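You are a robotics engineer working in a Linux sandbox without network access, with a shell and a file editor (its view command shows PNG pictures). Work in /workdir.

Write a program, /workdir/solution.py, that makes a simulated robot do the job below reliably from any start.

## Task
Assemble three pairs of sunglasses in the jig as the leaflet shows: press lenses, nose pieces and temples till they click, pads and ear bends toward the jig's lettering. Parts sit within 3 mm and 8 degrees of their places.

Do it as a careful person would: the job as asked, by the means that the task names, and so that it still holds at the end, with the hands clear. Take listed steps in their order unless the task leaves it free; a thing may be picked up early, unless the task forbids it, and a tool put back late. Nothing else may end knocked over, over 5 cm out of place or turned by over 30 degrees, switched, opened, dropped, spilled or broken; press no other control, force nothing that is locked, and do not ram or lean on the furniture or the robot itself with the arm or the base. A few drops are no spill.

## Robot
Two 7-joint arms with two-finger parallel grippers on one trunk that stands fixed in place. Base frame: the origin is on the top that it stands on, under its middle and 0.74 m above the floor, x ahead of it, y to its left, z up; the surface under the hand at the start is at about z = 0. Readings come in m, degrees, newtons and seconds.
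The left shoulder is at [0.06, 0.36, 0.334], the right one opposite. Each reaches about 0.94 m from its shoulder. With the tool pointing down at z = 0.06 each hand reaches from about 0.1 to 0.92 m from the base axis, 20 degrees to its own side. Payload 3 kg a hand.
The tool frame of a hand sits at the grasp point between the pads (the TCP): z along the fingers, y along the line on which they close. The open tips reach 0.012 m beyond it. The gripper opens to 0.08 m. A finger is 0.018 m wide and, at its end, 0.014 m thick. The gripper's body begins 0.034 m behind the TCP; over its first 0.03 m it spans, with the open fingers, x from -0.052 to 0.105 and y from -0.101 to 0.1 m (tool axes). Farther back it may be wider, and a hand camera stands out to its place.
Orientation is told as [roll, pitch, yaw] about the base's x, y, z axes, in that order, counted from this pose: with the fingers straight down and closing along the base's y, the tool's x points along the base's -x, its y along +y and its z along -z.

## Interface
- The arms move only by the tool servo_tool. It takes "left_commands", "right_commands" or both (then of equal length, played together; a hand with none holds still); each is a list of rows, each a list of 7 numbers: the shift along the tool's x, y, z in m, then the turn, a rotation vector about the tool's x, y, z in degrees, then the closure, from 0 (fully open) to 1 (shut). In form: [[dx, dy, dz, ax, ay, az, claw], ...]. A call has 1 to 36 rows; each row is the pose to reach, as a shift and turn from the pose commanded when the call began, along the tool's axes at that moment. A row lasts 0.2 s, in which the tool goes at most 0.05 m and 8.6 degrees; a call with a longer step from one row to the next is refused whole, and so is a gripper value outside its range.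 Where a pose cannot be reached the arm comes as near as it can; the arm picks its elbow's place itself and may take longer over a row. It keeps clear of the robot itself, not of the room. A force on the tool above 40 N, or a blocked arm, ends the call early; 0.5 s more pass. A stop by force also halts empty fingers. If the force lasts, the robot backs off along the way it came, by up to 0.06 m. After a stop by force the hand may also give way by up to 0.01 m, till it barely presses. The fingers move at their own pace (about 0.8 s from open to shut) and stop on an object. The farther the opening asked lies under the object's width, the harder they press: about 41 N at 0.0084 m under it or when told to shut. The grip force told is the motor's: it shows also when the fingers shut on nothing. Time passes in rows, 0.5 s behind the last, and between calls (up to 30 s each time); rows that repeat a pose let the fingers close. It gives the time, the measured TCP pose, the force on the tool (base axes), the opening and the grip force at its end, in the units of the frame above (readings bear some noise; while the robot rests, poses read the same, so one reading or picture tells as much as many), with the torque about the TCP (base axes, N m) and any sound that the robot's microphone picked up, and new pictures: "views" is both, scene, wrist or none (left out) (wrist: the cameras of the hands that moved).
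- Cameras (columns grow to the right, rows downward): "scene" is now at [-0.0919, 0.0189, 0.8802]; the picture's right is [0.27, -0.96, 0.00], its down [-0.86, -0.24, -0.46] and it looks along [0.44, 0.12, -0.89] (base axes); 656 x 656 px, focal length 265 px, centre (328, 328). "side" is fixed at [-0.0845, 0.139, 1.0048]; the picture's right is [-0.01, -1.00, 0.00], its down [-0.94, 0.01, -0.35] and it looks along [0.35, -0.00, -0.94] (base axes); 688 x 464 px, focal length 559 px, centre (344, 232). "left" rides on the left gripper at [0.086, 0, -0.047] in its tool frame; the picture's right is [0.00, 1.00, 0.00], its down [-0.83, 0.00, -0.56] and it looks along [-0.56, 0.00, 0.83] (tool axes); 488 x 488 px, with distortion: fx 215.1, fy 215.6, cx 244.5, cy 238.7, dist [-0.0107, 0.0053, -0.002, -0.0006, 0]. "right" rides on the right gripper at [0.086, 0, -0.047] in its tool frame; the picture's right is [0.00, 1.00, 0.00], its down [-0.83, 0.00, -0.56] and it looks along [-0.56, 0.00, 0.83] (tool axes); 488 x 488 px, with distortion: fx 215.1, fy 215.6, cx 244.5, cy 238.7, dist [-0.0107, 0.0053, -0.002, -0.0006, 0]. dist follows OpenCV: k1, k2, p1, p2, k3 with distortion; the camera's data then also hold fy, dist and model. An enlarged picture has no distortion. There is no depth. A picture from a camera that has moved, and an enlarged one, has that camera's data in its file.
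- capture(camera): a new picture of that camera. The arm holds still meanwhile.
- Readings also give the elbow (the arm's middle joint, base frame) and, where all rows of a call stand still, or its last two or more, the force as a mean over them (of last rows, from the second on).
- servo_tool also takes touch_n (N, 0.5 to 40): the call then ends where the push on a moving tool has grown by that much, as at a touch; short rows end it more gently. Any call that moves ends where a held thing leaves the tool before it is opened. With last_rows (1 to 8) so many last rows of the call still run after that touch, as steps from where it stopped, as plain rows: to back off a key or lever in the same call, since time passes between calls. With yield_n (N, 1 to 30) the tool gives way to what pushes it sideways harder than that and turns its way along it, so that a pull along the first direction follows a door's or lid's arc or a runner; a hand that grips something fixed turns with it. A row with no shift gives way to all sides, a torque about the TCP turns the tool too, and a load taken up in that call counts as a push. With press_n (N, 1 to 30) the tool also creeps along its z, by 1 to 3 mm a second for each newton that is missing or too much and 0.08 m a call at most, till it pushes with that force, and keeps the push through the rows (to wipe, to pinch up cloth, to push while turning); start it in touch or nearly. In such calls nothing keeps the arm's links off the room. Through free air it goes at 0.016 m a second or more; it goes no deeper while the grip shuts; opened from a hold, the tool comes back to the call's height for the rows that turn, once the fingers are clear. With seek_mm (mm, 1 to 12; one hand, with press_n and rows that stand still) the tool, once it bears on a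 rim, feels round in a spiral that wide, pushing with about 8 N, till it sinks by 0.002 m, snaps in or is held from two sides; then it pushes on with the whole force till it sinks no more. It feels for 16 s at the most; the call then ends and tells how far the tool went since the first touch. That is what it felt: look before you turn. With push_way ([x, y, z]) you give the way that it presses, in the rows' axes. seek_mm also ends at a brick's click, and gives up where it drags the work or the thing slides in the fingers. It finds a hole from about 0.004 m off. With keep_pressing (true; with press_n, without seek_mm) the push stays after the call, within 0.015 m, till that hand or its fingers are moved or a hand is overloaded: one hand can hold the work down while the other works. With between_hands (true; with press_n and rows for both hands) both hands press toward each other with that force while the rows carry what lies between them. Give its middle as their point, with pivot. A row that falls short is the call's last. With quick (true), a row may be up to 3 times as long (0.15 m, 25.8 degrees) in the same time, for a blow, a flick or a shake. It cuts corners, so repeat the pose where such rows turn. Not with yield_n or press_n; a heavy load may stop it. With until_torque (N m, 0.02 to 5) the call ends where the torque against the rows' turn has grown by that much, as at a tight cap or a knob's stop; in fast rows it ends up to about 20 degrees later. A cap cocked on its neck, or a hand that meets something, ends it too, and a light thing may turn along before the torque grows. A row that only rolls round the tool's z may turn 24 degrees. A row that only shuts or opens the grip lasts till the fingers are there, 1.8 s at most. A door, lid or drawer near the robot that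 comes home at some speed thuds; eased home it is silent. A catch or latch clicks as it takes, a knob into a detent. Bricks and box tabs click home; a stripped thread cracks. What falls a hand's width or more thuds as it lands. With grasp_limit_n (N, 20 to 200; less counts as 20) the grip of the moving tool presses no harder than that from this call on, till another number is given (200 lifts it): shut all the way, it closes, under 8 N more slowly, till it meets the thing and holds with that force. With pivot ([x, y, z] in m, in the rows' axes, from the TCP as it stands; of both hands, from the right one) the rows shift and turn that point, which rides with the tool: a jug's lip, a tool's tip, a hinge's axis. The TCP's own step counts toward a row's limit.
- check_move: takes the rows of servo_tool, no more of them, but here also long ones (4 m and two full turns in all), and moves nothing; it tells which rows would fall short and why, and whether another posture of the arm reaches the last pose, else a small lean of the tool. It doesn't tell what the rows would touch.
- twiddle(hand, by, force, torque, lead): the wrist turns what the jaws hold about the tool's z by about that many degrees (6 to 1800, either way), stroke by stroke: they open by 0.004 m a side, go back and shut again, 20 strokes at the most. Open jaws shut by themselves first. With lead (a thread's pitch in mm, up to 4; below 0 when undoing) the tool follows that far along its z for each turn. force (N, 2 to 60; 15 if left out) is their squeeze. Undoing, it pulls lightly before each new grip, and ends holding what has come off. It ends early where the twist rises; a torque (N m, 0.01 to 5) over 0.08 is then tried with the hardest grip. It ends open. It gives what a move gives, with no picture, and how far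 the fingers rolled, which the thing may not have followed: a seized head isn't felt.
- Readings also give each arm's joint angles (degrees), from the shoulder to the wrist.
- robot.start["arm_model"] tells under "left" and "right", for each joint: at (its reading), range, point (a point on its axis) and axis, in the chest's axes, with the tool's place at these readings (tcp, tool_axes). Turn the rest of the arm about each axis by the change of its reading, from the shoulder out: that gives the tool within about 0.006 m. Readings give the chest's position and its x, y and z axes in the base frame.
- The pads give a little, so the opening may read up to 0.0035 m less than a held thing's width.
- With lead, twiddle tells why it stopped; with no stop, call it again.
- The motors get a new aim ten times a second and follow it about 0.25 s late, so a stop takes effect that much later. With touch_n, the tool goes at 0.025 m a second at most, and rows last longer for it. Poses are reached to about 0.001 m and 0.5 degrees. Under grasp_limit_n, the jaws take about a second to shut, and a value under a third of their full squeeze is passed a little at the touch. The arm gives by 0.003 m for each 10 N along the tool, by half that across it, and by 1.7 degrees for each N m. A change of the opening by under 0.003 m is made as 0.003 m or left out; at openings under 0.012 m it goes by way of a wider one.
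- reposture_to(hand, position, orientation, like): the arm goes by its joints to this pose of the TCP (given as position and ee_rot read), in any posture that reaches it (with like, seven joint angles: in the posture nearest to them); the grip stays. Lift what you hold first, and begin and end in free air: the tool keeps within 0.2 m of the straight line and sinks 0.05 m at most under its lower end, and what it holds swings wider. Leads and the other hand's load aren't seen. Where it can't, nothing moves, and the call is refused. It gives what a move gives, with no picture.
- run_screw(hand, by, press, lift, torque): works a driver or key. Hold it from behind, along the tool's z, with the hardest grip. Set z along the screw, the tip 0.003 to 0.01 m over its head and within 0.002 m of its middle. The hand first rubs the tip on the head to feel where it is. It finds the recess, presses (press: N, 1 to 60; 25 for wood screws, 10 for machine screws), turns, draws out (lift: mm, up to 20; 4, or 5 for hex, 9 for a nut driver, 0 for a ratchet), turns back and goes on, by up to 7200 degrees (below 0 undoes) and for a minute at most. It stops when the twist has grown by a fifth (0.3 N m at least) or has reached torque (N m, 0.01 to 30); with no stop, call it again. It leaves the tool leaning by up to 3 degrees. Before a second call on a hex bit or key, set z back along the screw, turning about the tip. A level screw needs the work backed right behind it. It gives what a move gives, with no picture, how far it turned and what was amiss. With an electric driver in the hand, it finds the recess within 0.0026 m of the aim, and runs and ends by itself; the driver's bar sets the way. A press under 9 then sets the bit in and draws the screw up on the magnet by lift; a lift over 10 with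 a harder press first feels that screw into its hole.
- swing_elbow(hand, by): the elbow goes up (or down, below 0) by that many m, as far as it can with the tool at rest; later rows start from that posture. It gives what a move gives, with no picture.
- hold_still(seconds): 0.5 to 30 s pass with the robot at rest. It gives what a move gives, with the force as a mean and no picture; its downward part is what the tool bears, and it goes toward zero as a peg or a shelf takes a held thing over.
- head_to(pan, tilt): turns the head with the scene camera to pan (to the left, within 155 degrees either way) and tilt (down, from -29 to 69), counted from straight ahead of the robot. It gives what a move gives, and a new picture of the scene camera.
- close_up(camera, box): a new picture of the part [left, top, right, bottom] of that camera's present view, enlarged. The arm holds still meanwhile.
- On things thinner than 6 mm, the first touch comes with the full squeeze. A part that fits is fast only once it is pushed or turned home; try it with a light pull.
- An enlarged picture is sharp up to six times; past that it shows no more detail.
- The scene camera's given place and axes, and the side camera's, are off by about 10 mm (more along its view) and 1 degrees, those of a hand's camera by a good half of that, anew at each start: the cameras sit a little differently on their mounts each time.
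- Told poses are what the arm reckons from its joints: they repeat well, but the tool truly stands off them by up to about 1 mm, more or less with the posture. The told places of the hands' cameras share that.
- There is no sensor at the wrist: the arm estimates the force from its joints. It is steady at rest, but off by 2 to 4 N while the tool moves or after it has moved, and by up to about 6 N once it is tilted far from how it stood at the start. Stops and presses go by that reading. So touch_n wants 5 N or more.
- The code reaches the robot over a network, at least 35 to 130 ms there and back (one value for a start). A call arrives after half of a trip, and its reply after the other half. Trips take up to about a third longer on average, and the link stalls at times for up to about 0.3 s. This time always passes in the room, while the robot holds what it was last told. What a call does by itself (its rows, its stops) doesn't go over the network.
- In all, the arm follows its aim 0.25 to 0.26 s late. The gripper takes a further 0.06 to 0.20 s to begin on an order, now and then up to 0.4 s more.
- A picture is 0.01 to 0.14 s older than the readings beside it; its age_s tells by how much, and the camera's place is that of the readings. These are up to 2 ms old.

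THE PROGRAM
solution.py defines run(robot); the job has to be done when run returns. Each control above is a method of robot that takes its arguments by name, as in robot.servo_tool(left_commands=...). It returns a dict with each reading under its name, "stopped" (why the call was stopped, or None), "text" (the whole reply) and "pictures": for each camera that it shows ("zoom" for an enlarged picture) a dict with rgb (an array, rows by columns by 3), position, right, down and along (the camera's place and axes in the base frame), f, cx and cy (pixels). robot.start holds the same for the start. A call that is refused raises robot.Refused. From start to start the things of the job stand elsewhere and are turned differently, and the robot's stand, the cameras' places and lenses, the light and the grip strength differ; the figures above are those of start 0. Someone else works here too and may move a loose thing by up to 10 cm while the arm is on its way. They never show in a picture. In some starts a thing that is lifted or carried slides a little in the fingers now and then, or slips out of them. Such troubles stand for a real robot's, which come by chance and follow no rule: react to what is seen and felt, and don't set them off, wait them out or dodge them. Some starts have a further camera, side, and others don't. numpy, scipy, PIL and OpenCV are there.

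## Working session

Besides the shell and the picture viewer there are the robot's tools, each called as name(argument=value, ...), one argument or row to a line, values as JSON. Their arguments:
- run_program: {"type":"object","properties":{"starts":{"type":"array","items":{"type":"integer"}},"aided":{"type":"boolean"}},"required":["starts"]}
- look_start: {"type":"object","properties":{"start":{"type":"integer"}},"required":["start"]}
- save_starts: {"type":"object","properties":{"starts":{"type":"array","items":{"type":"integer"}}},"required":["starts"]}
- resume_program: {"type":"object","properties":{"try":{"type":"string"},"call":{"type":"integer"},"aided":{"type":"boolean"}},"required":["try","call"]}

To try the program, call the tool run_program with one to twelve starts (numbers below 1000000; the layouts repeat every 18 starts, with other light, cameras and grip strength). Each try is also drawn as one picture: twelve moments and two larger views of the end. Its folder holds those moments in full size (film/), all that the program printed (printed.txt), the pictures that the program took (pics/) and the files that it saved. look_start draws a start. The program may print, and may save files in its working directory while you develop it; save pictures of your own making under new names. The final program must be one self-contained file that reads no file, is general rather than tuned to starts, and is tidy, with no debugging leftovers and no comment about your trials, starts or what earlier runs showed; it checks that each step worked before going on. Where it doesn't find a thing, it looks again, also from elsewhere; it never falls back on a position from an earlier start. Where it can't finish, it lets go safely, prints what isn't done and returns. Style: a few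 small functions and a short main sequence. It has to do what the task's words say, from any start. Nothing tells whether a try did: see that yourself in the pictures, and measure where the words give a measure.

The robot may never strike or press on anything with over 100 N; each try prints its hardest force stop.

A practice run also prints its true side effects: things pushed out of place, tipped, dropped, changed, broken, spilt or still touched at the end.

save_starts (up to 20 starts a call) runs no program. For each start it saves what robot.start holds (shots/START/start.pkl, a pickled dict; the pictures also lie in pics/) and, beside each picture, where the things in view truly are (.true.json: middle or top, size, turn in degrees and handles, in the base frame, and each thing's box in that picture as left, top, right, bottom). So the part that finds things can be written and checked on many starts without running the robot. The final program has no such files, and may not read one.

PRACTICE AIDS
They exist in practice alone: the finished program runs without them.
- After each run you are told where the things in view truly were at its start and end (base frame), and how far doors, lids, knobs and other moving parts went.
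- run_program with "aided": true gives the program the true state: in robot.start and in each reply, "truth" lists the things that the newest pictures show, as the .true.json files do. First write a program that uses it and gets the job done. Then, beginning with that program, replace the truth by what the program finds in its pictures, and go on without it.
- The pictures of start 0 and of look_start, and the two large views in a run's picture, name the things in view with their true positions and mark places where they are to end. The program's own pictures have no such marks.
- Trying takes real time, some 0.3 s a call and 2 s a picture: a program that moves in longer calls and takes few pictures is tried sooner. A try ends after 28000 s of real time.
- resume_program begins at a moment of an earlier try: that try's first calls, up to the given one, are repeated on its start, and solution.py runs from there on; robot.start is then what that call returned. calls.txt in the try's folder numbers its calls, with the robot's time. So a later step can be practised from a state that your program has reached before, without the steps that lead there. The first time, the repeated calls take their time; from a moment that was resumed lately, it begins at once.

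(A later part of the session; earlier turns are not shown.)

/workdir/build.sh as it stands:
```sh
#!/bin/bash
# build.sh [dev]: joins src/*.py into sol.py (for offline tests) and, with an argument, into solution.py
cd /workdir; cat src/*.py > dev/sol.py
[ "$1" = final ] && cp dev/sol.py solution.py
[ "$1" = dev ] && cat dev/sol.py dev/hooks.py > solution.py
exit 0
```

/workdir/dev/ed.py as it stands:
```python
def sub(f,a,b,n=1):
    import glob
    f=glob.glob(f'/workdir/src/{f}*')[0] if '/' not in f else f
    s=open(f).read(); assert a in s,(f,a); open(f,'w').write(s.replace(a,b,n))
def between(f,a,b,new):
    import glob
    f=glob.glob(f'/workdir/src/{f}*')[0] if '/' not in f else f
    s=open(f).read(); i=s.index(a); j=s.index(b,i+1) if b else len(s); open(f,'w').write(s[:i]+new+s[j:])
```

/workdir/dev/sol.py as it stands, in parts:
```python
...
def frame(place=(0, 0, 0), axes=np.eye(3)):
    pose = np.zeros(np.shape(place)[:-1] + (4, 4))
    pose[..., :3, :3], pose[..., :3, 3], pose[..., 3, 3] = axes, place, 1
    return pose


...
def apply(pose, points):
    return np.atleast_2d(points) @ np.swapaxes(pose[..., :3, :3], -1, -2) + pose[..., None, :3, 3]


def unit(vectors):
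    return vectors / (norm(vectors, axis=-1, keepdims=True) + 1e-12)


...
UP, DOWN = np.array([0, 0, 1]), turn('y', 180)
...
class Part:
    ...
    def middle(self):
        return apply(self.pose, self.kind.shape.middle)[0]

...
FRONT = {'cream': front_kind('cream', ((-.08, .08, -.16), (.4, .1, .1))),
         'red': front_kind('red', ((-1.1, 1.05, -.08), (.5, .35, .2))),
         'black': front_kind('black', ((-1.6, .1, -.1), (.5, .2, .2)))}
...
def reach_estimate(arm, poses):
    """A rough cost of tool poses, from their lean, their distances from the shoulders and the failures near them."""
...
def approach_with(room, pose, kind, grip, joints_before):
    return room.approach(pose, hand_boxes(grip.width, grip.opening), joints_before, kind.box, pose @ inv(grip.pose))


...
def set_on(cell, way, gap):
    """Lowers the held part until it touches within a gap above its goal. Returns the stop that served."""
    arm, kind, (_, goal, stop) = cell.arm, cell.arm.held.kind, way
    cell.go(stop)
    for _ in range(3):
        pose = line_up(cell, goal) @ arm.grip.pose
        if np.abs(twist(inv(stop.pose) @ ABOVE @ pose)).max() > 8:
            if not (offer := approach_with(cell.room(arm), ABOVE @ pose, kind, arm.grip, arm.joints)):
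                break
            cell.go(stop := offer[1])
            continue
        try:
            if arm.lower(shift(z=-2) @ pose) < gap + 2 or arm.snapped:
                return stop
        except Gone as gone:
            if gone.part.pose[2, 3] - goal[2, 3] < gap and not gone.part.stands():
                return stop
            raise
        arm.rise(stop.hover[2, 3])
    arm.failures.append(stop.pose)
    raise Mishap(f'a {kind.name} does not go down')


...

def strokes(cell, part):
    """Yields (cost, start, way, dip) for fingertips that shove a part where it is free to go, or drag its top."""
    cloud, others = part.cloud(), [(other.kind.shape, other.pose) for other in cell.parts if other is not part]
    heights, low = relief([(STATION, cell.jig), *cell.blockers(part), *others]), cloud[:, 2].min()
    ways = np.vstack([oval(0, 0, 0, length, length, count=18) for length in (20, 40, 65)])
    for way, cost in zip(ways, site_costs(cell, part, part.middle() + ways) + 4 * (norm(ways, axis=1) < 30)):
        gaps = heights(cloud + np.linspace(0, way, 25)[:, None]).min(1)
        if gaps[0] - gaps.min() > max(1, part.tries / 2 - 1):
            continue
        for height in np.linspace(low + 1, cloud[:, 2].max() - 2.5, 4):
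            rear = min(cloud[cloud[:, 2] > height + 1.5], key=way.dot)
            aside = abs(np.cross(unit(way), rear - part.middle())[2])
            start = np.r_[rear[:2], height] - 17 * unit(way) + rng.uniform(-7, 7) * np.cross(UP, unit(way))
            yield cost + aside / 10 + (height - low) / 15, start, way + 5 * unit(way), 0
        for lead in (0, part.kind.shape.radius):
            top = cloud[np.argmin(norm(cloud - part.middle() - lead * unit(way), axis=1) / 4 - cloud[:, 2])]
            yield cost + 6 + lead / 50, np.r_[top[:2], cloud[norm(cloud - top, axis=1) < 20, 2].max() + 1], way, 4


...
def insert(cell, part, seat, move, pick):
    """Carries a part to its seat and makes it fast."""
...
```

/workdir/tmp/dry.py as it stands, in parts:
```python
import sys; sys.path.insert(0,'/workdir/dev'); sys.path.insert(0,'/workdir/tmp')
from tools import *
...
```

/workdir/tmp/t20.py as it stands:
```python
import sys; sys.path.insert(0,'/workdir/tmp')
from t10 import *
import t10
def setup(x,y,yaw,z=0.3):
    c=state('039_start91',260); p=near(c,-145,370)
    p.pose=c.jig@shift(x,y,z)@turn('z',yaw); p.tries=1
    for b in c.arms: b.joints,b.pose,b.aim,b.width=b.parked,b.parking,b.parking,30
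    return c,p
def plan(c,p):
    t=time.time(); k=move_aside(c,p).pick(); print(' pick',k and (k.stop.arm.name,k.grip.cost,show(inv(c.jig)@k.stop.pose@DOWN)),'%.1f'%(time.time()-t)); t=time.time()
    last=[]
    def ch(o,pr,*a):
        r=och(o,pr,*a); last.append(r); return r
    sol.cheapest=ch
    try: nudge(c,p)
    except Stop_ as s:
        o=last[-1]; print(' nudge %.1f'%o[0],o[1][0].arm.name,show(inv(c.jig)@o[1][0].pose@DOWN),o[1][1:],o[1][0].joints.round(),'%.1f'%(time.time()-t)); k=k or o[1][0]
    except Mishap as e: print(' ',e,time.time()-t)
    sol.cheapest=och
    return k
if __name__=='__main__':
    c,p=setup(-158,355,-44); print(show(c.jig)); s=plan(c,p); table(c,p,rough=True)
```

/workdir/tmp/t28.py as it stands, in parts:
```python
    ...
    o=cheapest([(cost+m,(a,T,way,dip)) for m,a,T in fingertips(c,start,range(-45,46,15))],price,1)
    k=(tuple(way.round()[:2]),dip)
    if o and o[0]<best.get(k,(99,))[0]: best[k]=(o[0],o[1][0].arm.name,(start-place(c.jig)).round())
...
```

```bash
cd /workdir; python - <<'E'
import sys; sys.path.insert(0,'/workdir/dev')
from ed import *
sub('80','''def strokes(cell, part):
    """Yields (cost, start, way, dip) for fingertips that shove a part where it is free to go, or drag its top."""
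''','''def could_be_gripped(cell, part, pose):
    rooms = [cell.room(arm, part) for arm in cell.arms]
    return any(approach_with(room, pose @ grip.pose, part.kind, grip, room.arm.joints)
               for room, grip in product(rooms, part.kind.grips) if reach_estimate(room.arm, pose @ grip.pose) < np.inf)


def strokes(cell, part):
    """Yields (cost, start, way, dip) for fingertips that shove a part where it is free to go, or drag its top.

    A front can also be hooked by a rim, and should end where it can be gripped."""
''')
sub('80','''            continue
        for height in np.linspace(low + 1''','''            continue
        if part.kind in FRONT.values():
            cost += 10 * (not could_be_gripped(cell, part, frame(.85 * way) @ part.pose))
            for eye in apply(part.pose, [(0, -33, 3), (0, 33, 3)]):
                yield cost + 1 - unit(way) @ (eye - part.middle()) / 15, eye - 2 * UP, way + 8 * unit(way), 0
        for height in np.linspace(low + 1''')
E
./build.sh dev; sed -i 's/k=(tuple(way.round()\[:2\]),dip)/k=(tuple(way.round()[:2]),dip,int(start[2]<7 and abs(abs((inv(p.pose)@np.r_[start,1])[1])-33)<1))/; s/k\[1\],/k[1:],/' tmp/t28.py; python tmp/t28.py | head -12; python tmp/dry.py 1
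```

```text
50.73645043373108
[-4, 25] (0, 0) 28.3 right [-126.  266.   10.] (0, [], 0.8)
[8, 44] (0, 0) 30.4 right [-134.  266.   15.] (5, [('l', 3.75)], 1.3)
[3, -20] (4, 0) 30.6 right [-131.  283.   18.] (1, [('r', 4.5)], 0.7)
[-11, -64] (4, 0) 30.7 right [-144.  284.   18.] (20, [('l', 3.75)], 0.8)
[-20, -35] (4, 0) 31.7 right [-143.  289.   18.] (2, [('r', 4.5)], 0.3)
[-7, -39] (4, 0) 33.0 right [-144.  284.   18.] (6, [('l', 4.25)], 0.5)
[-23, 9] (0, 0) 37.4 right [-117.  271.   15.] (0, [], 0.4)
[-3, -20] (4, 0) 37.9 right [-144.  284.   18.] (1, [('r', 4.5)], 0.5)
[4, 25] (0, 0) 42.9 right [-146.  267.   10.] (0, [], 0.9)
[-31, -26] (4, 0) 43.5 right [-143.  294.   18.] (0, [], 0.2)
[-12, 22] (0, 0) 44.2 right [-119.  270.   10.] (0, [], 0.6)
1 030_start37 33s | cream_front NUDGE (22s) | cream_front L3.8 
```

```bash
cd /workdir; python - <<'E'
import sys; sys.path.insert(0,'/workdir/dev')
from ed import *
between('80','''        if part.kind in FRONT.values():
            cost += 10''','        for height in np.linspace(low + 1','''        cost += 10 * (part.kind in FRONT.values() and not could_be_gripped(cell, part, frame(.85 * way) @ part.pose))
''')
sub('80','A front can also be hooked by a rim, and should end where it can be gripped.','A front should end where it can be gripped.')
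E
echo "37 none" > tmp/modes.txt; ./build.sh dev; awk 'length>120' src/*.py; python tmp/dry.py 1; rm -rf tmp/src_046; cp -r src tmp/src_046; df -h /workdir | tail -1
```

```text
1 030_start37 33s | cream_front NUDGE (21s) | cream_front L3.8 
/dev/vda        252G   16G   66G  19% /
```

run_program(
  starts=[116,117,118,119,120,121,122,123,124,125,181,132],
)

```text
start 116: the program ran to its end; ended at 2886 s after 1523 calls; force stops 1, the hardest at 40 N; side effects: none; picture: runs/046_start116/film.png
truly, at the start (base frame, m): black sunglass front middle [0.461, 0.12, 0.021], turned -121.0 degrees; red sunglass front middle [0.18, -0.2, 0.006], turned -82.0 degrees; cream sunglass front middle [0.374, -0.034, 0.023], turned -11.0 degrees; square green lens middle [0.293, -0.24, 0.024], turned -90.0 degrees; black click-in temple middle [0.385, 0.273, 0.078], turned -180.0 degrees; square green lens middle [0.293, -0.31, 0.024], turned -96.0 degrees; black click-in temple middle [0.345, 0.273, 0.078], turned -180.0 degrees; nose piece middle [0.499, -0.211, 0.005], turned -159.0 degrees; round brown lens middle [0.437, -0.24, 0.024], turned -90.0 degrees; red click-in temple middle [0.305, 0.273, 0.078], turned -180.0 degrees; round brown lens middle [0.432, -0.312, 0.024], turned -89.0 degrees; red click-in temple middle [0.265, 0.273, 0.078], turned -180.0 degrees; nose piece middle [0.432, -0.102, 0.018], turned -170.0 degrees; oval blue lens middle [0.365, -0.24, 0.024], turned -90.0 degrees; cream click-in temple middle [0.465, 0.273, 0.078], turned -180.0 degrees; oval blue lens middle [0.362, -0.357, 0.013], turned -96.0 degrees
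truly, at the end (base frame, m): black sunglass front middle [0.437, -0.08, 0.019], turned -90.0 degrees; red sunglass front middle [0.365, -0.08, 0.019], turned -90.0 degrees; cream sunglass front middle [0.293, -0.08, 0.019], turned -90.0 degrees; square green lens middle [0.437, -0.047, 0.016], turned -89.0 degrees; black click-in temple middle [0.385, 0.273, 0.078], turned -180.0 degrees; square green lens middle [0.437, -0.113, 0.016], turned -90.0 degrees; black click-in temple middle [0.345, 0.273, 0.078], turned -180.0 degrees; nose piece middle [0.499, -0.211, 0.005], turned -159.0 degrees; round brown lens middle [0.365, -0.047, 0.016], turned -127.0 degrees; red click-in temple middle [0.305, 0.273, 0.078], turned -180.0 degrees; round brown lens middle [0.365, -0.113, 0.016], turned -126.0 degrees; red click-in temple middle [0.265, 0.273, 0.078], turned -180.0 degrees; nose piece middle [0.199, 0.063, 0.005], turned -178.0 degrees; oval blue lens middle [0.534, 0.084, 0.002], turned 10.0 degrees; cream click-in temple middle [0.465, 0.273, 0.078], turned -180.0 degrees; oval blue lens middle [0.293, -0.113, 0.016], turned -89.0 degrees
Stopped: gave up on a blue lens.
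Not done: blue lens of the cream pair, nose piece of the cream pair, nose piece of the red

start 117: the program ran to its end; ended at 11 s after 4 calls; force stops 0; side effects: none; picture: runs/046_start117/film.png
truly, at the start (base frame, m): black sunglass front middle [0.146, -0.106, 0.006], turned 58.0 degrees; red sunglass front middle [0.199, 0.149, 0.015], turned -113.0 degrees; cream sunglass front middle [0.342, 0.013, 0.022], turned 123.0 degrees; square green lens middle [0.249, -0.237, 0.024], turned -88.0 degrees; black click-in temple middle [0.335, 0.273, 0.078], turned 180.0 degrees; square green lens middle [0.241, -0.329, 0.02], turned -89.0 degrees; black click-in temple middle [0.295, 0.273, 0.078], turned 180.0 degrees; nose piece middle [0.265, -0.171, 0.013], turned 45.0 degrees; round brown lens middle [0.378, -0.246, 0.024], turned -98.0 degrees; red click-in temple middle [0.255, 0.273, 0.078], turned 180.0 degrees; round brown lens middle [0.387, -0.312, 0.024], turned -90.0 degrees; red click-in temple middle [0.215, 0.273, 0.078], turned 180.0 degrees; nose piece middle [0.438, -0.214, 0.005], turned 70.0 degrees; oval blue lens middle [0.311, -0.247, 0.024], turned -90.0 degrees; cream click-in temple middle [0.415, 0.273, 0.078], turned 180.0 degrees; oval blue lens middle [0.312, -0.321, 0.024], turned -87.0 degrees
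truly, at the end (base frame, m): black sunglass front middle [0.146, -0.106, 0.006], turned 58.0 degrees; red sunglass front middle [0.199, 0.149, 0.015], turned -113.0 degrees; cream sunglass front middle [0.342, 0.013, 0.022], turned 123.0 degrees; square green lens middle [0.249, -0.237, 0.024], turned -88.0 degrees; black click-in temple middle [0.335, 0.273, 0.078], turned 180.0 degrees; square green lens middle [0.241, -0.329, 0.02], turned -89.0 degrees; black click-in temple middle [0.295, 0.273, 0.078], turned 180.0 degrees; nose piece middle [0.265, -0.171, 0.013], turned 45.0 degrees; round brown lens middle [0.378, -0.246, 0.024], turned -98.0 degrees; red click-in temple middle [0.255, 0.273, 0.078], turned 180.0 degrees; round brown lens middle [0.387, -0.312, 0.024], turned -90.0 degrees; red click-in temple middle [0.215, 0.273, 0.078], turned 180.0 degrees; nose piece middle [0.438, -0.214, 0.005], turned 70.0 degrees; oval blue lens middle [0.311, -0.247, 0.024], turned -90.0 degrees; cream click-in temple middle [0.415, 0.273, 0.078], turned 180.0 degrees; oval blue lens middle [0.312, -0.321, 0.024], turned -87.0 degrees
Stopped: the left arm was stopped on its way.
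Not done: cream front of the cream pair, red front of the red pair, black front of the bla
ution.py", line 1148, in park
    travel(Stop(arm, arm.parking, arm.parking, arm.parked), self.room(arm))
                     ^^^^^^^^^^^
AttributeError: 'NoneType' object has no attribute 'parking'

start 118: the program ran to its end; ended at 3800 s after 1961 calls; force stops 1, the hardest at 40 N; side effects: none; picture: runs/046_start118/film.png
truly, at the start (base frame, m): black sunglass front middle [0.127, 0.637, 0.006], turned -106.0 degrees; red sunglass front middle [0.256, 0.236, 0.023], turned -39.0 degrees; cream sunglass front middle [0.251, 0.438, 0.024], turned -99.0 degrees; square green lens middle [0.247, 0.119, 0.024], turned -91.0 degrees; black click-in temple middle [0.335, 0.623, 0.078], turned -180.0 degrees; square green lens middle [0.243, 0.038, 0.024], turned -90.0 degrees; black click-in temple middle [0.295, 0.623, 0.078], turned -180.0 degrees; nose piece middle [0.326, -0.107, 0.005], turned 104.0 degrees; round brown lens middle [0.387, 0.11, 0.024], turned -90.0 degrees; red click-in temple middle [0.255, 0.623, 0.078], turned -180.0 degrees; round brown lens middle [0.387, 0.044, 0.024], turned -92.0 degrees; red click-in temple middle [0.215, 0.623, 0.078], turned -180.0 degrees; nose piece middle [0.393, 0.245, 0.018], turned -150.0 degrees; oval blue lens middle [0.315, 0.11, 0.024], turned -90.0 degrees; cream click-in temple middle [0.415, 0.623, 0.078], turned -180.0 degrees; oval blue lens middle [0.315, 0.038, 0.024], turned -90.0 degrees
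truly, at the end (base frame, m): black sunglass front middle [0.387, 0.27, 0.019], turned -90.0 degrees; red sunglass front middle [0.315, 0.27, 0.019], turned -90.0 degrees; cream sunglass front middle [0.243, 0.27, 0.019], turned -90.0 degrees; square green lens middle [0.387, 0.303, 0.016], turned -90.0 degrees; black click-in temple middle [0.335, 0.623, 0.078], turned -180.0 degrees; square green lens middle [0.387, 0.237, 0.016], turned -90.0 degrees; black click-in temple middle [0.295, 0.623, 0.078], turned -180.0 degrees; nose piece middle [0.326, -0.107, 0.005], turned 104.0 degrees; round brown lens middle [0.315, 0.237, 0.016], turned -149.0 degrees; red click-in temple middle [0.255, 0.623, 0.078], turned -180.0 degrees; round brown lens middle [0.315, 0.303, 0.016], turned -169.0 degrees; red click-in temple middle [0.215, 0.623, 0.078], turned -180.0 degrees; nose piece middle [0.15, -0.07, 0.005], turned 136.0 degrees; oval blue lens middle [0.243, 0.237, 0.016], turned -90.0 degrees; cream click-in temple middle [0.415, 0.623, 0.078], turned -180.0 degrees; oval blue lens middle [0.139, 0.157, 0.002], turned 152.0 degrees
^^^^^^^^^^^^^^^
  File "solution.py", line 1974, in call
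    if _G['t'] > 3800: raise RuntimeError('dev time cap')
                       ^^^^^^^^^^^^^^^^^^^^^^^^^^^^^^^^^^
RuntimeError: dev time cap

start 119: the program ran to its end; ended at 1885 s after 1058 calls; force stops 0; side effects: none; picture: runs/046_start119/film.png
truly, at the start (base frame, m): black sunglass front middle [0.431, 0.078, 0.012], turned -180.0 degrees; red sunglass front middle [0.215, 0.016, 0.013], turned -163.0 degrees; cream sunglass front middle [0.245, 0.176, 0.011], turned 67.0 degrees; square green lens middle [0.293, -0.19, 0.024], turned -90.0 degrees; black click-in temple middle [0.385, 0.323, 0.078], turned -180.0 degrees; square green lens middle [0.299, -0.269, 0.024], turned -85.0 degrees; black click-in temple middle [0.345, 0.323, 0.078], turned -180.0 degrees; nose piece middle [0.404, -0.11, 0.013], turned -73.0 degrees; round brown lens middle [0.428, -0.192, 0.024], turned -90.0 degrees; red click-in temple middle [0.305, 0.323, 0.078], turned -180.0 degrees; round brown lens middle [0.438, -0.268, 0.024], turned -88.0 degrees; red click-in temple middle [0.265, 0.323, 0.078], turned -180.0 degrees; nose piece middle [0.285, -0.425, 0.005], turned 70.0 degrees; oval blue lens middle [0.365, -0.19, 0.024], turned -90.0 degrees; cream click-in temple middle [0.465, 0.323, 0.078], turned -180.0 degrees; oval blue lens middle [0.355, -0.27, 0.022], turned -77.0 degrees
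truly, at the end (base frame, m): black sunglass front middle [0.437, -0.03, 0.019], turned -90.0 degrees; red sunglass front middle [0.365, -0.03, 0.019], turned -90.0 degrees; cream sunglass front middle [0.293, -0.03, 0.019], turned -90.0 degrees; square green lens middle [0.437, 0.003, 0.016], turned -90.0 degrees; black click-in temple middle [0.431, 0.036, 0.091], turned -90.0 degrees; square green lens middle [0.437, -0.063, 0.016], turned -90.0 degrees; black click-in temple middle [0.43, -0.097, 0.091], turned -90.0 degrees; nose piece middle [0.368, -0.03, 0.024], turned -89.0 degrees; round brown lens middle [0.365, -0.063, 0.016], turned -172.0 degrees; red click-in temple middle [0.359, 0.037, 0.091], turned -90.0 degrees; round brown lens middle [0.365, 0.003, 0.016], turned -108.0 degrees; red click-in temple middle [0.359, -0.096, 0.091], turned -90.0 degrees; nose piece middle [0.296, -0.03, 0.024], turned -92.0 degrees; oval blue lens middle [0.293, -0.063, 0.016], turned -90.0 degrees; cream click-in temple middle [0.287, 0.036, 0.091], turned -91.0 degrees; oval blue lens middle [0.293, 0.003, 0.016], turned -90.0 degrees
All parts are on their seats.

start 120: the program ran to its end; ended at 1637 s after 887 calls; force stops 0; side effects: none; picture: runs/046_start120/film.png
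truly, at the start (base frame, m): black sunglass front middle [0.256, 0.053, 0.016], turned 72.0 degrees; red sunglass front middle [0.19, -0.143, 0.006], turned -69.0 degrees; cream sunglass front middle [0.186, 0.246, 0.006], turned -123.0 degrees; square green lens middle [0.293, -0.24, 0.024], turned -90.0 degrees; black click-in temple middle [0.385, 0.273, 0.078], turned 180.0 degrees; square green lens middle [0.295, -0.339, 0.016], turned -93.0 degrees; black click-in temple middle [0.345, 0.273, 0.078], turned 180.0 degrees; nose piece middle [0.445, -0.11, 0.018], turned 148.0 degrees; round brown lens middle [0.435, -0.245, 0.024], turned -89.0 degrees; red click-in temple middle [0.305, 0.273, 0.078], turned 180.0 degrees; round brown lens middle [0.437, -0.312, 0.024], turned -90.0 degrees; red click-in temple middle [0.265, 0.273, 0.078], turned 180.0 degrees; nose piece middle [0.406, -0.422, 0.005], turned 18.0 degrees; oval blue lens middle [0.365, -0.24, 0.024], turned -90.0 degrees; cream click-in temple middle [0.465, 0.273, 0.078], turned 180.0 degrees; oval blue lens middle [0.363, -0.313, 0.024], turned -85.0 degrees
truly, at the end (base frame, m): black sunglass front middle [0.437, -0.08, 0.019], turned -90.0 degrees; red sunglass front middle [0.365, -0.08, 0.019], turned -90.0 degrees; cream sunglass front middle [0.293, -0.08, 0.019], turned -90.0 degrees; square green lens middle [0.437, -0.113, 0.016], turned -90.0 degrees; black click-in temple middle [0.431, -0.013, 0.091], turned -90.0 degrees; square green lens middle [0.437, -0.047, 0.016], turned -90.0 degrees; black click-in temple middle [0.43, -0.146, 0.091], turned -90.0 degrees; nose piece middle [0.368, -0.08, 0.024], turned -91.0 degrees; round brown lens middle [0.365, -0.113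, 0.016], turned -97.0 degrees; red click-in temple middle [0.359, -0.014, 0.091], turned -91.0 degrees; round brown lens middle [0.365, -0.047, 0.016], turned -105.0 degrees; red click-in temple middle [0.358, -0.147, 0.091], turned -91.0 degrees; nose piece middle [0.296, -0.08, 0.024], turned -92.0 degrees; oval blue lens middle [0.293, -0.047, 0.016], turned -90.0 degrees; cream click-in temple middle [0.286, -0.014, 0.091], turned -90.0 degrees; oval blue lens middle [0.293, -0.113, 0.016], turned -91.0 degrees
All parts are on their seats.

start 121: the program ran to its end; ended at 1726 s after 979 calls; force stops 0; side effects: none; picture: runs/046_start121/film.png
truly, at the start (base frame, m): black sunglass front middle [0.169, 0.586, 0.006], turned -131.0 degrees; red sunglass front middle [0.203, 0.203, 0.011], turned -25.0 degrees; cream sunglass front middle [0.362, 0.198, 0.023], turned -118.0 degrees; square green lens middle [0.293, 0.06, 0.024], turned -90.0 degrees; black click-in temple middle [0.385, 0.573, 0.078], turned -180.0 degrees; square green lens middle [0.292, -0.039, 0.018], turned -92.0 degrees; black click-in temple middle [0.345, 0.573, 0.078], turned -180.0 degrees; nose piece middle [0.275, 0.166, 0.017], turned -64.0 degrees; round brown lens middle [0.437, 0.06, 0.024], turned -90.0 degrees; red click-in temple middle [0.305, 0.573, 0.078], turned -180.0 degrees; round brown lens middle [0.43, -0.013, 0.024], turned -88.0 degrees; red click-in temple middle [0.265, 0.573, 0.078], turned -180.0 degrees; nose piece middle [0.202, 0.016, 0.005], turned -15.0 degrees; oval blue lens middle [0.368, 0.053, 0.024], turned -86.0 degrees; cream click-in temple middle [0.465, 0.573, 0.078], turned -180.0 degrees; oval blue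 lens middle [0.366, -0.017, 0.024], turned -82.0 degrees
truly, at the end (base frame, m): black sunglass front middle [0.437, 0.22, 0.019], turned -90.0 degrees; red sunglass front middle [0.365, 0.22, 0.019], turned -90.0 degrees; cream sunglass front middle [0.293, 0.22, 0.019], turned -90.0 degrees; square green lens middle [0.437, 0.187, 0.016], turned -90.0 degrees; black click-in temple middle [0.431, 0.286, 0.091], turned -89.0 degrees; square green lens middle [0.437, 0.253, 0.016], turned -90.0 degrees; black click-in temple middle [0.43, 0.153, 0.091], turned -90.0 degrees; nose piece middle [0.368, 0.22, 0.024], turned -92.0 degrees; round brown lens middle [0.365, 0.253, 0.016], turned -89.0 degrees; red click-in temple middle [0.359, 0.286, 0.091], turned -89.0 degrees; round brown lens middle [0.365, 0.187, 0.016], turned -107.0 degrees; red click-in temple middle [0.359, 0.153, 0.091], turned -89.0 degrees; nose piece middle [0.296, 0.22, 0.024], turned -91.0 degrees; oval blue lens middle [0.293, 0.187, 0.016], turned -90.0 degrees; cream click-in temple middle [0.286, 0.286, 0.091], turned -90.0 degrees; oval blue lens middle [0.293, 0.253, 0.016], turned -90.0 degrees
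All parts are on their seats.

start 122: the program ran to its end; ended at 1800 s after 1003 calls; force stops 1, the hardest at 40 N; side effects: none; picture: runs/046_start122/film.png
truly, at the start (base frame, m): black sunglass front middle [0.433, -0.018, 0.019], turned 105.0 degrees; red sunglass front middle [0.2, 0.215, 0.009], turned 160.0 degrees; cream sunglass front middle [0.301, 0.077, 0.024], turned 37.0 degrees; square green lens middle [0.296, -0.147, 0.024], turned -93.0 degrees; black click-in temple middle [0.385, 0.373, 0.078], turned -180.0 degrees; square green lens middle [0.295, -0.215, 0.024], turned -96.0 degrees; black click-in temple middle [0.345, 0.373, 0.078], turned -180.0 degrees; nose piece middle [0.309, 0.03, 0.018], turned -163.0 degrees; round brown lens middle [0.437, -0.14, 0.024], turned -90.0 degrees; red click-in temple middle [0.305, 0.373, 0.078], turned -180.0 degrees; round brown lens middle [0.437, -0.212, 0.024], turned -90.0 degrees; red click-in temple middle [0.265, 0.373, 0.078], turned -180.0 degrees; nose piece middle [0.247, -0.335, 0.005], turned 128.0 degrees; oval blue lens middle [0.364, -0.144, 0.024], turned -93.0 degrees; cream click-in temple middle [0.465, 0.373, 0.078], turned -180.0 degrees; oval blue lens middle [0.366, -0.219, 0.024], turned -84.0 degrees
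truly, at the end (base frame, m): black sunglass front middle [0.437, 0.02, 0.019], turned -90.0 degrees; red sunglass front middle [0.365, 0.02, 0.019], turned -90.0 degrees; cream sunglass front middle [0.293, 0.02, 0.019], turned -90.0 degrees; square green lens middle [0.437, -0.013, 0.016], turned -90.0 degrees; black click-in temple middle [0.43, 0.086, 0.091], turned -90.0 degrees; square green lens middle [0.437, 0.053, 0.016], turned -90.0 degrees; black click-in temple middle [0.43, -0.047, 0.091], turned -90.0 degrees; nose piece middle [0.439, 0.02, 0.024], turned -90.0 degrees; round brown lens middle [0.365, -0.013, 0.016], turned -89.0 degrees; red click-in temple middle [0.359, 0.086, 0.091], turned -90.0 degrees; round brown lens middle [0.365, 0.053, 0.016], turned -150.0 degrees; red click-in temple middle [0.359, -0.047, 0.091], turned -91.0 degrees; nose piece middle [0.296, 0.02, 0.024], turned -91.0 degrees; oval blue lens middle [0.293, -0.013, 0.016], turned -90.0 degrees; cream click-in temple middle [0.287, 0.086, 0.091], turned -90.0 degrees; oval blue lens middle [0.293, 0.053, 0.016], turned -90.0 degrees
All parts are on their seats.

start 123: the program ran to its end; ended at 1480 s after 838 calls; force stops 2, the hardest at 40 N; side effects: none; picture: runs/046_start123/film.png
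truly, at the start (base frame, m): black sunglass front middle [0.277, 0.151, 0.019], turned 145.0 degrees; red sunglass front middle [0.369, 0.305, 0.024], turned 117.0 degrees; cream sunglass front middle [0.221, 0.301, 0.006], turned 98.0 degrees; square green lens middle [0.291, -0.036, 0.024], turned -86.0 degrees; black click-in temple middle [0.385, 0.473, 0.078], turned 180.0 degrees; square green lens middle [0.289, -0.145, 0.017], turned -92.0 degrees; black click-in temple middle [0.345, 0.473, 0.078], turned 180.0 degrees; nose piece middle [0.506, 0.026, 0.005], turned 99.0 degrees; round brown lens middle [0.428, -0.046, 0.024], turned -93.0 degrees; red click-in temple middle [0.305, 0.473, 0.078], turned 180.0 degrees; round brown lens middle [0.43, -0.114, 0.024], turned -87.0 degrees; red click-in temple middle [0.265, 0.473, 0.078], turned 180.0 degrees; nose piece middle [0.228, -0.257, 0.005], turned -175.0 degrees; oval blue lens middle [0.369, -0.036, 0.024], turned -92.0 degrees; cream click-in temple middle [0.465, 0.473, 0.078], turned 180.0 degrees; oval blue lens middle [0.366, -0.116, 0.024], turned -92.0 degrees
truly, at the end (base frame, m): black sunglass front middle [0.437, 0.12, 0.019], turned -90.0 degrees; red sunglass front middle [0.365, 0.12, 0.019], turned -90.0 degrees; cream sunglass front middle [0.293, 0.12, 0.019], turned -90.0 degrees; square green lens middle [0.437, 0.087, 0.016], turned -90.0 degrees; black click-in temple middle [0.431, 0.186, 0.091], turned -90.0 degrees; square green lens middle [0.437, 0.153, 0.016], turned -90.0 degrees; black click-in temple middle [0.43, 0.053, 0.091], turned -91.0 degrees; nose piece middle [0.44, 0.12, 0.024], turned -92.0 degrees; round brown lens middle [0.365, 0.153, 0.016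], turned -112.0 degrees; red click-in temple middle [0.359, 0.187, 0.091], turned -90.0 degrees; round brown lens middle [0.365, 0.087, 0.016], turned -127.0 degrees; red click-in temple middle [0.358, 0.054, 0.091], turned -91.0 degrees; nose piece middle [0.296, 0.12, 0.024], turned -92.0 degrees; oval blue lens middle [0.293, 0.153, 0.016], turned -90.0 degrees; cream click-in temple middle [0.287, 0.187, 0.091], turned -90.0 degrees; oval blue lens middle [0.293, 0.087, 0.016], turned -90.0 degrees
All parts are on their seats.

start 124: the program ran to its end; ended at 1931 s after 1045 calls; force stops 1, the hardest at 40 N; side effects: none; picture: runs/046_start124/film.png
truly, at the start (base frame, m): black sunglass front middle [0.332, -0.044, 0.022], turned 141.0 degrees; red sunglass front middle [0.43, 0.212, 0.024], turned -161.0 degrees; cream sunglass front middle [0.476, 0.063, 0.017], turned -53.0 degrees; square green lens middle [0.293, -0.19, 0.024], turned -90.0 degrees; black click-in temple middle [0.385, 0.323, 0.078], turned 180.0 degrees; square green lens middle [0.289, -0.267, 0.024], turned -87.0 degrees; black click-in temple middle [0.345, 0.323, 0.078], turned 180.0 degrees; nose piece middle [0.265, -0.344, 0.011], turned -91.0 degrees; round brown lens middle [0.428, -0.186, 0.024], turned -85.0 degrees; red click-in temple middle [0.305, 0.323, 0.078], turned 180.0 degrees; round brown lens middle [0.437, -0.262, 0.024], turned -90.0 degrees; red click-in temple middle [0.265, 0.323, 0.078], turned 180.0 degrees; nose piece middle [0.569, -0.283, 0.005], turned -135.0 degrees; oval blue lens middle [0.365, -0.19, 0.024], turned -90.0 degrees; cream click-in temple middle [0.465, 0.323, 0.078], turned 180.0 degrees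; oval blue lens middle [0.374, -0.253, 0.023], turned -75.0 degrees
truly, at the end (base frame, m): black sunglass front middle [0.437, -0.03, 0.019], turned -90.0 degrees; red sunglass front middle [0.365, -0.03, 0.019], turned -90.0 degrees; cream sunglass front middle [0.293, -0.03, 0.019], turned -90.0 degrees; square green lens middle [0.437, -0.063, 0.016], turned -90.0 degrees; black click-in temple middle [0.431, 0.037, 0.091], turned -90.0 degrees; square green lens middle [0.437, 0.003, 0.016], turned -90.0 degrees; black click-in temple middle [0.431, -0.096, 0.091], turned -89.0 degrees; nose piece middle [0.296, -0.03, 0.024], turned -90.0 degrees; round brown lens middle [0.365, -0.063, 0.016], turned -158.0 degrees; red click-in temple middle [0.359, 0.037, 0.091], turned -90.0 degrees; round brown lens middle [0.365, 0.003, 0.016], turned -90.0 degrees; red click-in temple middle [0.359, -0.096, 0.091], turned -89.0 degrees; nose piece middle [0.44, -0.03, 0.024], turned -91.0 degrees; oval blue lens middle [0.293, -0.063, 0.016], turned -90.0 degrees; cream click-in temple middle [0.287, 0.036, 0.091], turned -90.0 degrees; oval blue lens middle [0.293, 0.003, 0.016], turned -90.0 degrees
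All parts are on their seats.

start 125: the program ran to its end; ended at 2040 s after 1127 calls; force stops 5, the hardest at 43 N; side effects: none; picture: runs/046_start125/film.png
truly, at the start (base frame, m): black sunglass front middle [0.233, -0.089, 0.014], turned 3.0 degrees; red sunglass front middle [0.375, 0.114, 0.024], turned 160.0 degrees; cream sunglass front middle [0.273, 0.362, 0.006], turned -179.0 degrees; square green lens middle [0.293, -0.24, 0.024], turned -90.0 degrees; black click-in temple middle [0.385, 0.273, 0.078], turned 180.0 degrees; square green lens middle [0.291, -0.325, 0.023], turned -89.0 degrees; black click-in temple middle [0.345, 0.273, 0.078], turned 180.0 degrees; nose piece middle [0.362, -0.104, 0.018], turned 82.0 degrees; round brown lens middle [0.437, -0.24, 0.024], turned -90.0 degrees; red click-in temple middle [0.305, 0.273, 0.078], turned 180.0 degrees; round brown lens middle [0.43, -0.308, 0.024], turned -90.0 degrees; red click-in temple middle [0.265, 0.273, 0.078], turned 180.0 degrees; nose piece middle [0.506, -0.22, 0.005], turned -19.0 degrees; oval blue lens middle [0.362, -0.237, 0.024], turned -91.0 degrees; cream click-in temple middle [0.465, 0.273, 0.078], turned 180.0 degrees; oval blue lens middle [0.364, -0.308, 0.024], turned -93.0 degrees
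truly, at the end (base frame, m): black sunglass front middle [0.437, -0.08, 0.019], turned -90.0 degrees; red sunglass front middle [0.365, -0.08, 0.019], turned -90.0 degrees; cream sunglass front middle [0.293, -0.08, 0.019], turned -90.0 degrees; square green lens middle [0.437, -0.113, 0.016], turned -90.0 degrees; black click-in temple middle [0.431, -0.014, 0.091], turned -90.0 degrees; square green lens middle [0.437, -0.047, 0.016], turned -90.0 degrees; black click-in temple middle [0.431, -0.146, 0.091], turned -90.0 degrees; nose piece middle [0.296, -0.08, 0.024], turned -91.0 degrees; round brown lens middle [0.365, -0.047, 0.016], turned -132.0 degrees; red click-in temple middle [0.358, -0.014, 0.091], turned -90.0 degrees; round brown lens middle [0.365, -0.113, 0.016], turned -91.0 degrees; red click-in temple middle [0.359, -0.147, 0.091], turned -90.0 degrees; nose piece middle [0.44, -0.08, 0.024], turned -90.0 degrees; oval blue lens middle [0.293, -0.047, 0.016], turned -90.0 degrees; cream click-in temple middle [0.287, -0.013, 0.091], turned -90.0 degrees; oval blue lens middle [0.293, -0.113, 0.016], turned -89.0 degrees
All parts are on their seats.

start 181: the program ran to its end; ended at 1637 s after 943 calls; force stops 2, the hardest at 40 N; side effects: none; picture: runs/046_start181/film.png
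truly, at the start (base frame, m): black sunglass front middle [0.397, 0.026, 0.022], turned -68.0 degrees; red sunglass front middle [0.205, 0.12, 0.006], turned 100.0 degrees; cream sunglass front middle [0.225, 0.375, 0.009], turned -94.0 degrees; square green lens middle [0.301, -0.147, 0.024], turned -92.0 degrees; black click-in temple middle [0.385, 0.373, 0.078], turned -180.0 degrees; square green lens middle [0.292, -0.225, 0.023], turned -88.0 degrees; black click-in temple middle [0.345, 0.373, 0.078], turned -180.0 degrees; nose piece middle [0.199, -0.21, 0.005], turned -112.0 degrees; round brown lens middle [0.437, -0.14, 0.024], turned -90.0 degrees; red click-in temple middle [0.305, 0.373, 0.078], turned -180.0 degrees; round brown lens middle [0.427, -0.207, 0.024], turned -97.0 degrees; red click-in temple middle [0.265, 0.373, 0.078], turned -180.0 degrees; nose piece middle [0.499, -0.336, 0.005], turned 30.0 degrees; oval blue lens middle [0.365, -0.14, 0.024], turned -90.0 degrees; cream click-in temple middle [0.465, 0.373, 0.078], turned -180.0 degrees; oval blue lens middle [0.363, -0.21, 0.024], turned -83.0 degrees
truly, at the end (base frame, m): black sunglass front middle [0.437, 0.02, 0.019], turned -90.0 degrees; red sunglass front middle [0.365, 0.02, 0.019], turned -90.0 degrees; cream sunglass front middle [0.293, 0.02, 0.019], turned -90.0 degrees; square green lens middle [0.437, -0.013, 0.016], turned -90.0 degrees; black click-in temple middle [0.431, 0.087, 0.091], turned -92.0 degrees; square green lens middle [0.437, 0.053, 0.016], turned 90.0 degrees; black click-in temple middle [0.43, -0.046, 0.091], turned -93.0 degrees; nose piece middle [0.296, 0.02, 0.024], turned -92.0 degrees; round brown lens middle [0.365, 0.053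, 0.016], turned -169.0 degrees; red click-in temple middle [0.359, 0.087, 0.091], turned -92.0 degrees; round brown lens middle [0.365, -0.013, 0.016], turned -80.0 degrees; red click-in temple middle [0.358, -0.046, 0.091], turned -92.0 degrees; nose piece middle [0.44, 0.02, 0.024], turned -88.0 degrees; oval blue lens middle [0.293, -0.013, 0.016], turned -90.0 degrees; cream click-in temple middle [0.286, 0.086, 0.091], turned -90.0 degrees; oval blue lens middle [0.293, 0.053, 0.016], turned -90.0 degrees
All parts are on their seats.

start 132: the program ran to its end; ended at 1726 s after 933 calls; force stops 1, the hardest at 40 N; side effects: none; picture: runs/046_start132/film.png
truly, at the start (base frame, m): red sunglass front middle [0.359, 0.328, 0.024], turned -47.0 degrees; cream sunglass front middle [0.323, 0.147, 0.019], turned -33.0 degrees; square green lens middle [0.239, 0.015, 0.024], turned -86.0 degrees; black click-in temple middle [0.335, 0.523, 0.078], turned 180.0 degrees; square green lens middle [0.245, -0.053, 0.024], turned -92.0 degrees; black click-in temple middle [0.295, 0.523, 0.078], turned 180.0 degrees; nose piece middle [0.493, -0.152, 0.005], turned 148.0 degrees; round brown lens middle [0.387, 0.01, 0.024], turned -90.0 degrees; red click-in temple middle [0.255, 0.523, 0.078], turned 180.0 degrees; round brown lens middle [0.387, -0.062, 0.024], turned -90.0 degrees; red click-in temple middle [0.215, 0.523, 0.078], turned 180.0 degrees; nose piece middle [0.183, 0.141, 0.007], turned 66.0 degrees; oval blue lens middle [0.315, 0.01, 0.024], turned -90.0 degrees; cream click-in temple middle [0.415, 0.523, 0.078], turned 180.0 degrees; oval blue lens middle [0.315, -0.062, 0.024], turned -90.0 degrees; cream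 click-in temple middle [0.375, 0.523, 0.078], turned 180.0 degrees
truly, at the end (base frame, m): black sunglass front middle [0.387, 0.17, 0.019], turned -90.0 degrees; red sunglass front middle [0.315, 0.17, 0.019], turned -90.0 degrees; cream sunglass front middle [0.243, 0.17, 0.019], turned -90.0 degrees; square green lens middle [0.387, 0.203, 0.016], turned -90.0 degrees; black click-in temple middle [0.381, 0.237, 0.091], turned -91.0 degrees; square green lens middle [0.387, 0.137, 0.016], turned -90.0 degrees; black click-in temple middle [0.38, 0.103, 0.091], turned -90.0 degrees; nose piece middle [0.246, 0.17, 0.024], turned -90.0 degrees; round brown lens middle [0.315, 0.203, 0.016], turned -113.0 degrees; red click-in temple middle [0.309, 0.237, 0.091], turned -91.0 degrees; round brown lens middle [0.315, 0.137, 0.016], turned -175.0 degrees; red click-in temple middle [0.308, 0.104, 0.091], turned -91.0 degrees; nose piece middle [0.39, 0.17, 0.024], turned -90.0 degrees; oval blue lens middle [0.243, 0.137, 0.016], turned -89.0 degrees; cream click-in temple middle [0.236, 0.236, 0.091], turned -89.0 degrees; oval blue lens middle [0.243, 0.203, 0.016], turned -90.0 degrees
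All parts are on their seats.
```

```bash
cd /workdir; ls; ls runs | tail -20; cat runs/046_start117/log.txt | head -60; cat runs/046_start117/calls.txt; cat runs/046_start117/printed.txt
```

```text
build.sh
dev
pics
runs
shots
solution.py
src
start0
tmp
043_start115
045_start109
045_start127
045_start145
045_start163
045_start36
045_start37
045_start38
046_start116
046_start117
046_start118
046_start119
046_start120
046_start121
046_start122
046_start123
046_start124
046_start125
046_start132
046_start181
   1     3    1    . servo l  [448.1 180.4 389.6] [0 0 0] F [ 2  0 -1] w80.0  the left forearm leant on something, up to 43 N | hardest press of base, trunk or arm so far: 42 N STOP 11 (left hand): the arm was blocked (forearm on something outside); the commanded pose is now the measured one
   2     5    1    . servo l  [447.4 180.7 448.9] [0 0 0] F [ 1  0 -1] w80.0  the left forearm leant on something, up to 24 N | hardest press of base, trunk or arm so far: 42 N 
   3    10    1    . servo r  [ 628.7 -274.5  449.9] [0 0 0] F [ 1  1 -1] w80.0  the left forearm leant on something, up to 9 N | hardest press of base, trunk or arm so far: 42 N 
   4    11    1    . repos l  [449.2 184.9 456.3] [ 1  0 -1] F [ 2  0 -1] w80.0 q[ 55 -27 -25 125 -12  81  34] the left forearm leant on something, up to 37 N | hardest press of base, trunk or arm so far: 42 N | stopped (left hand): the arm was blocked (forearm on something outside); the commanded pose is now  STOP ed (left hand): the arm was blocked (forearm on something outside); the commanded pose is now the measured one
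   4    11    1 PRINT Stopped: the left arm was stopped on its way.
   4    11    1 PRINT Not done: cream front of the cream pair, red front of the red pair, black front of the black pair, blue lens of the cream pair, blue lens of the cream pair, brown lens of the red pair, brown lens of the red pair, green lens of the black pair, green lens of the black pair, nose piece of the cream pair, nose piece of the red pair, nose piece of the black pair, cream temple of the cream pair, cream temple of the cream pair, red temple of the red pair, red temple of the red pair, black temple of the black pair, black temple of the black pair
   4    11    1 Traceback (most recent call last):
  File "solution.py", line 2121, in run
    try: _run(proxy)
         ~~~~^^^^^^^
  File "solution.py", line 1954, in run
    cell.park(cell.arm)
    ~~~~~~~~~^^^^^^^^^^
  File "solution.py", line 1148, in park
    travel(Stop(arm, arm.parking, arm.parking, arm.parked), self.room(arm))
                     ^^^^^^^^^^^
AttributeError: 'NoneType' object has no attribute 'parking'

   4    11    1 END
1 2.8 s servo_tool
2 5.1 s servo_tool
3 9.9 s servo_tool
4 10.9 s reposture_to
Stopped: the left arm was stopped on its way.
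Not done: cream front of the cream pair, red front of the red pair, black front of the bla
ution.py", line 1148, in park
    travel(Stop(arm, arm.parking, arm.parking, arm.parked), self.room(arm))
                     ^^^^^^^^^^^
AttributeError: 'NoneType' object has no attribute 'parking'
```

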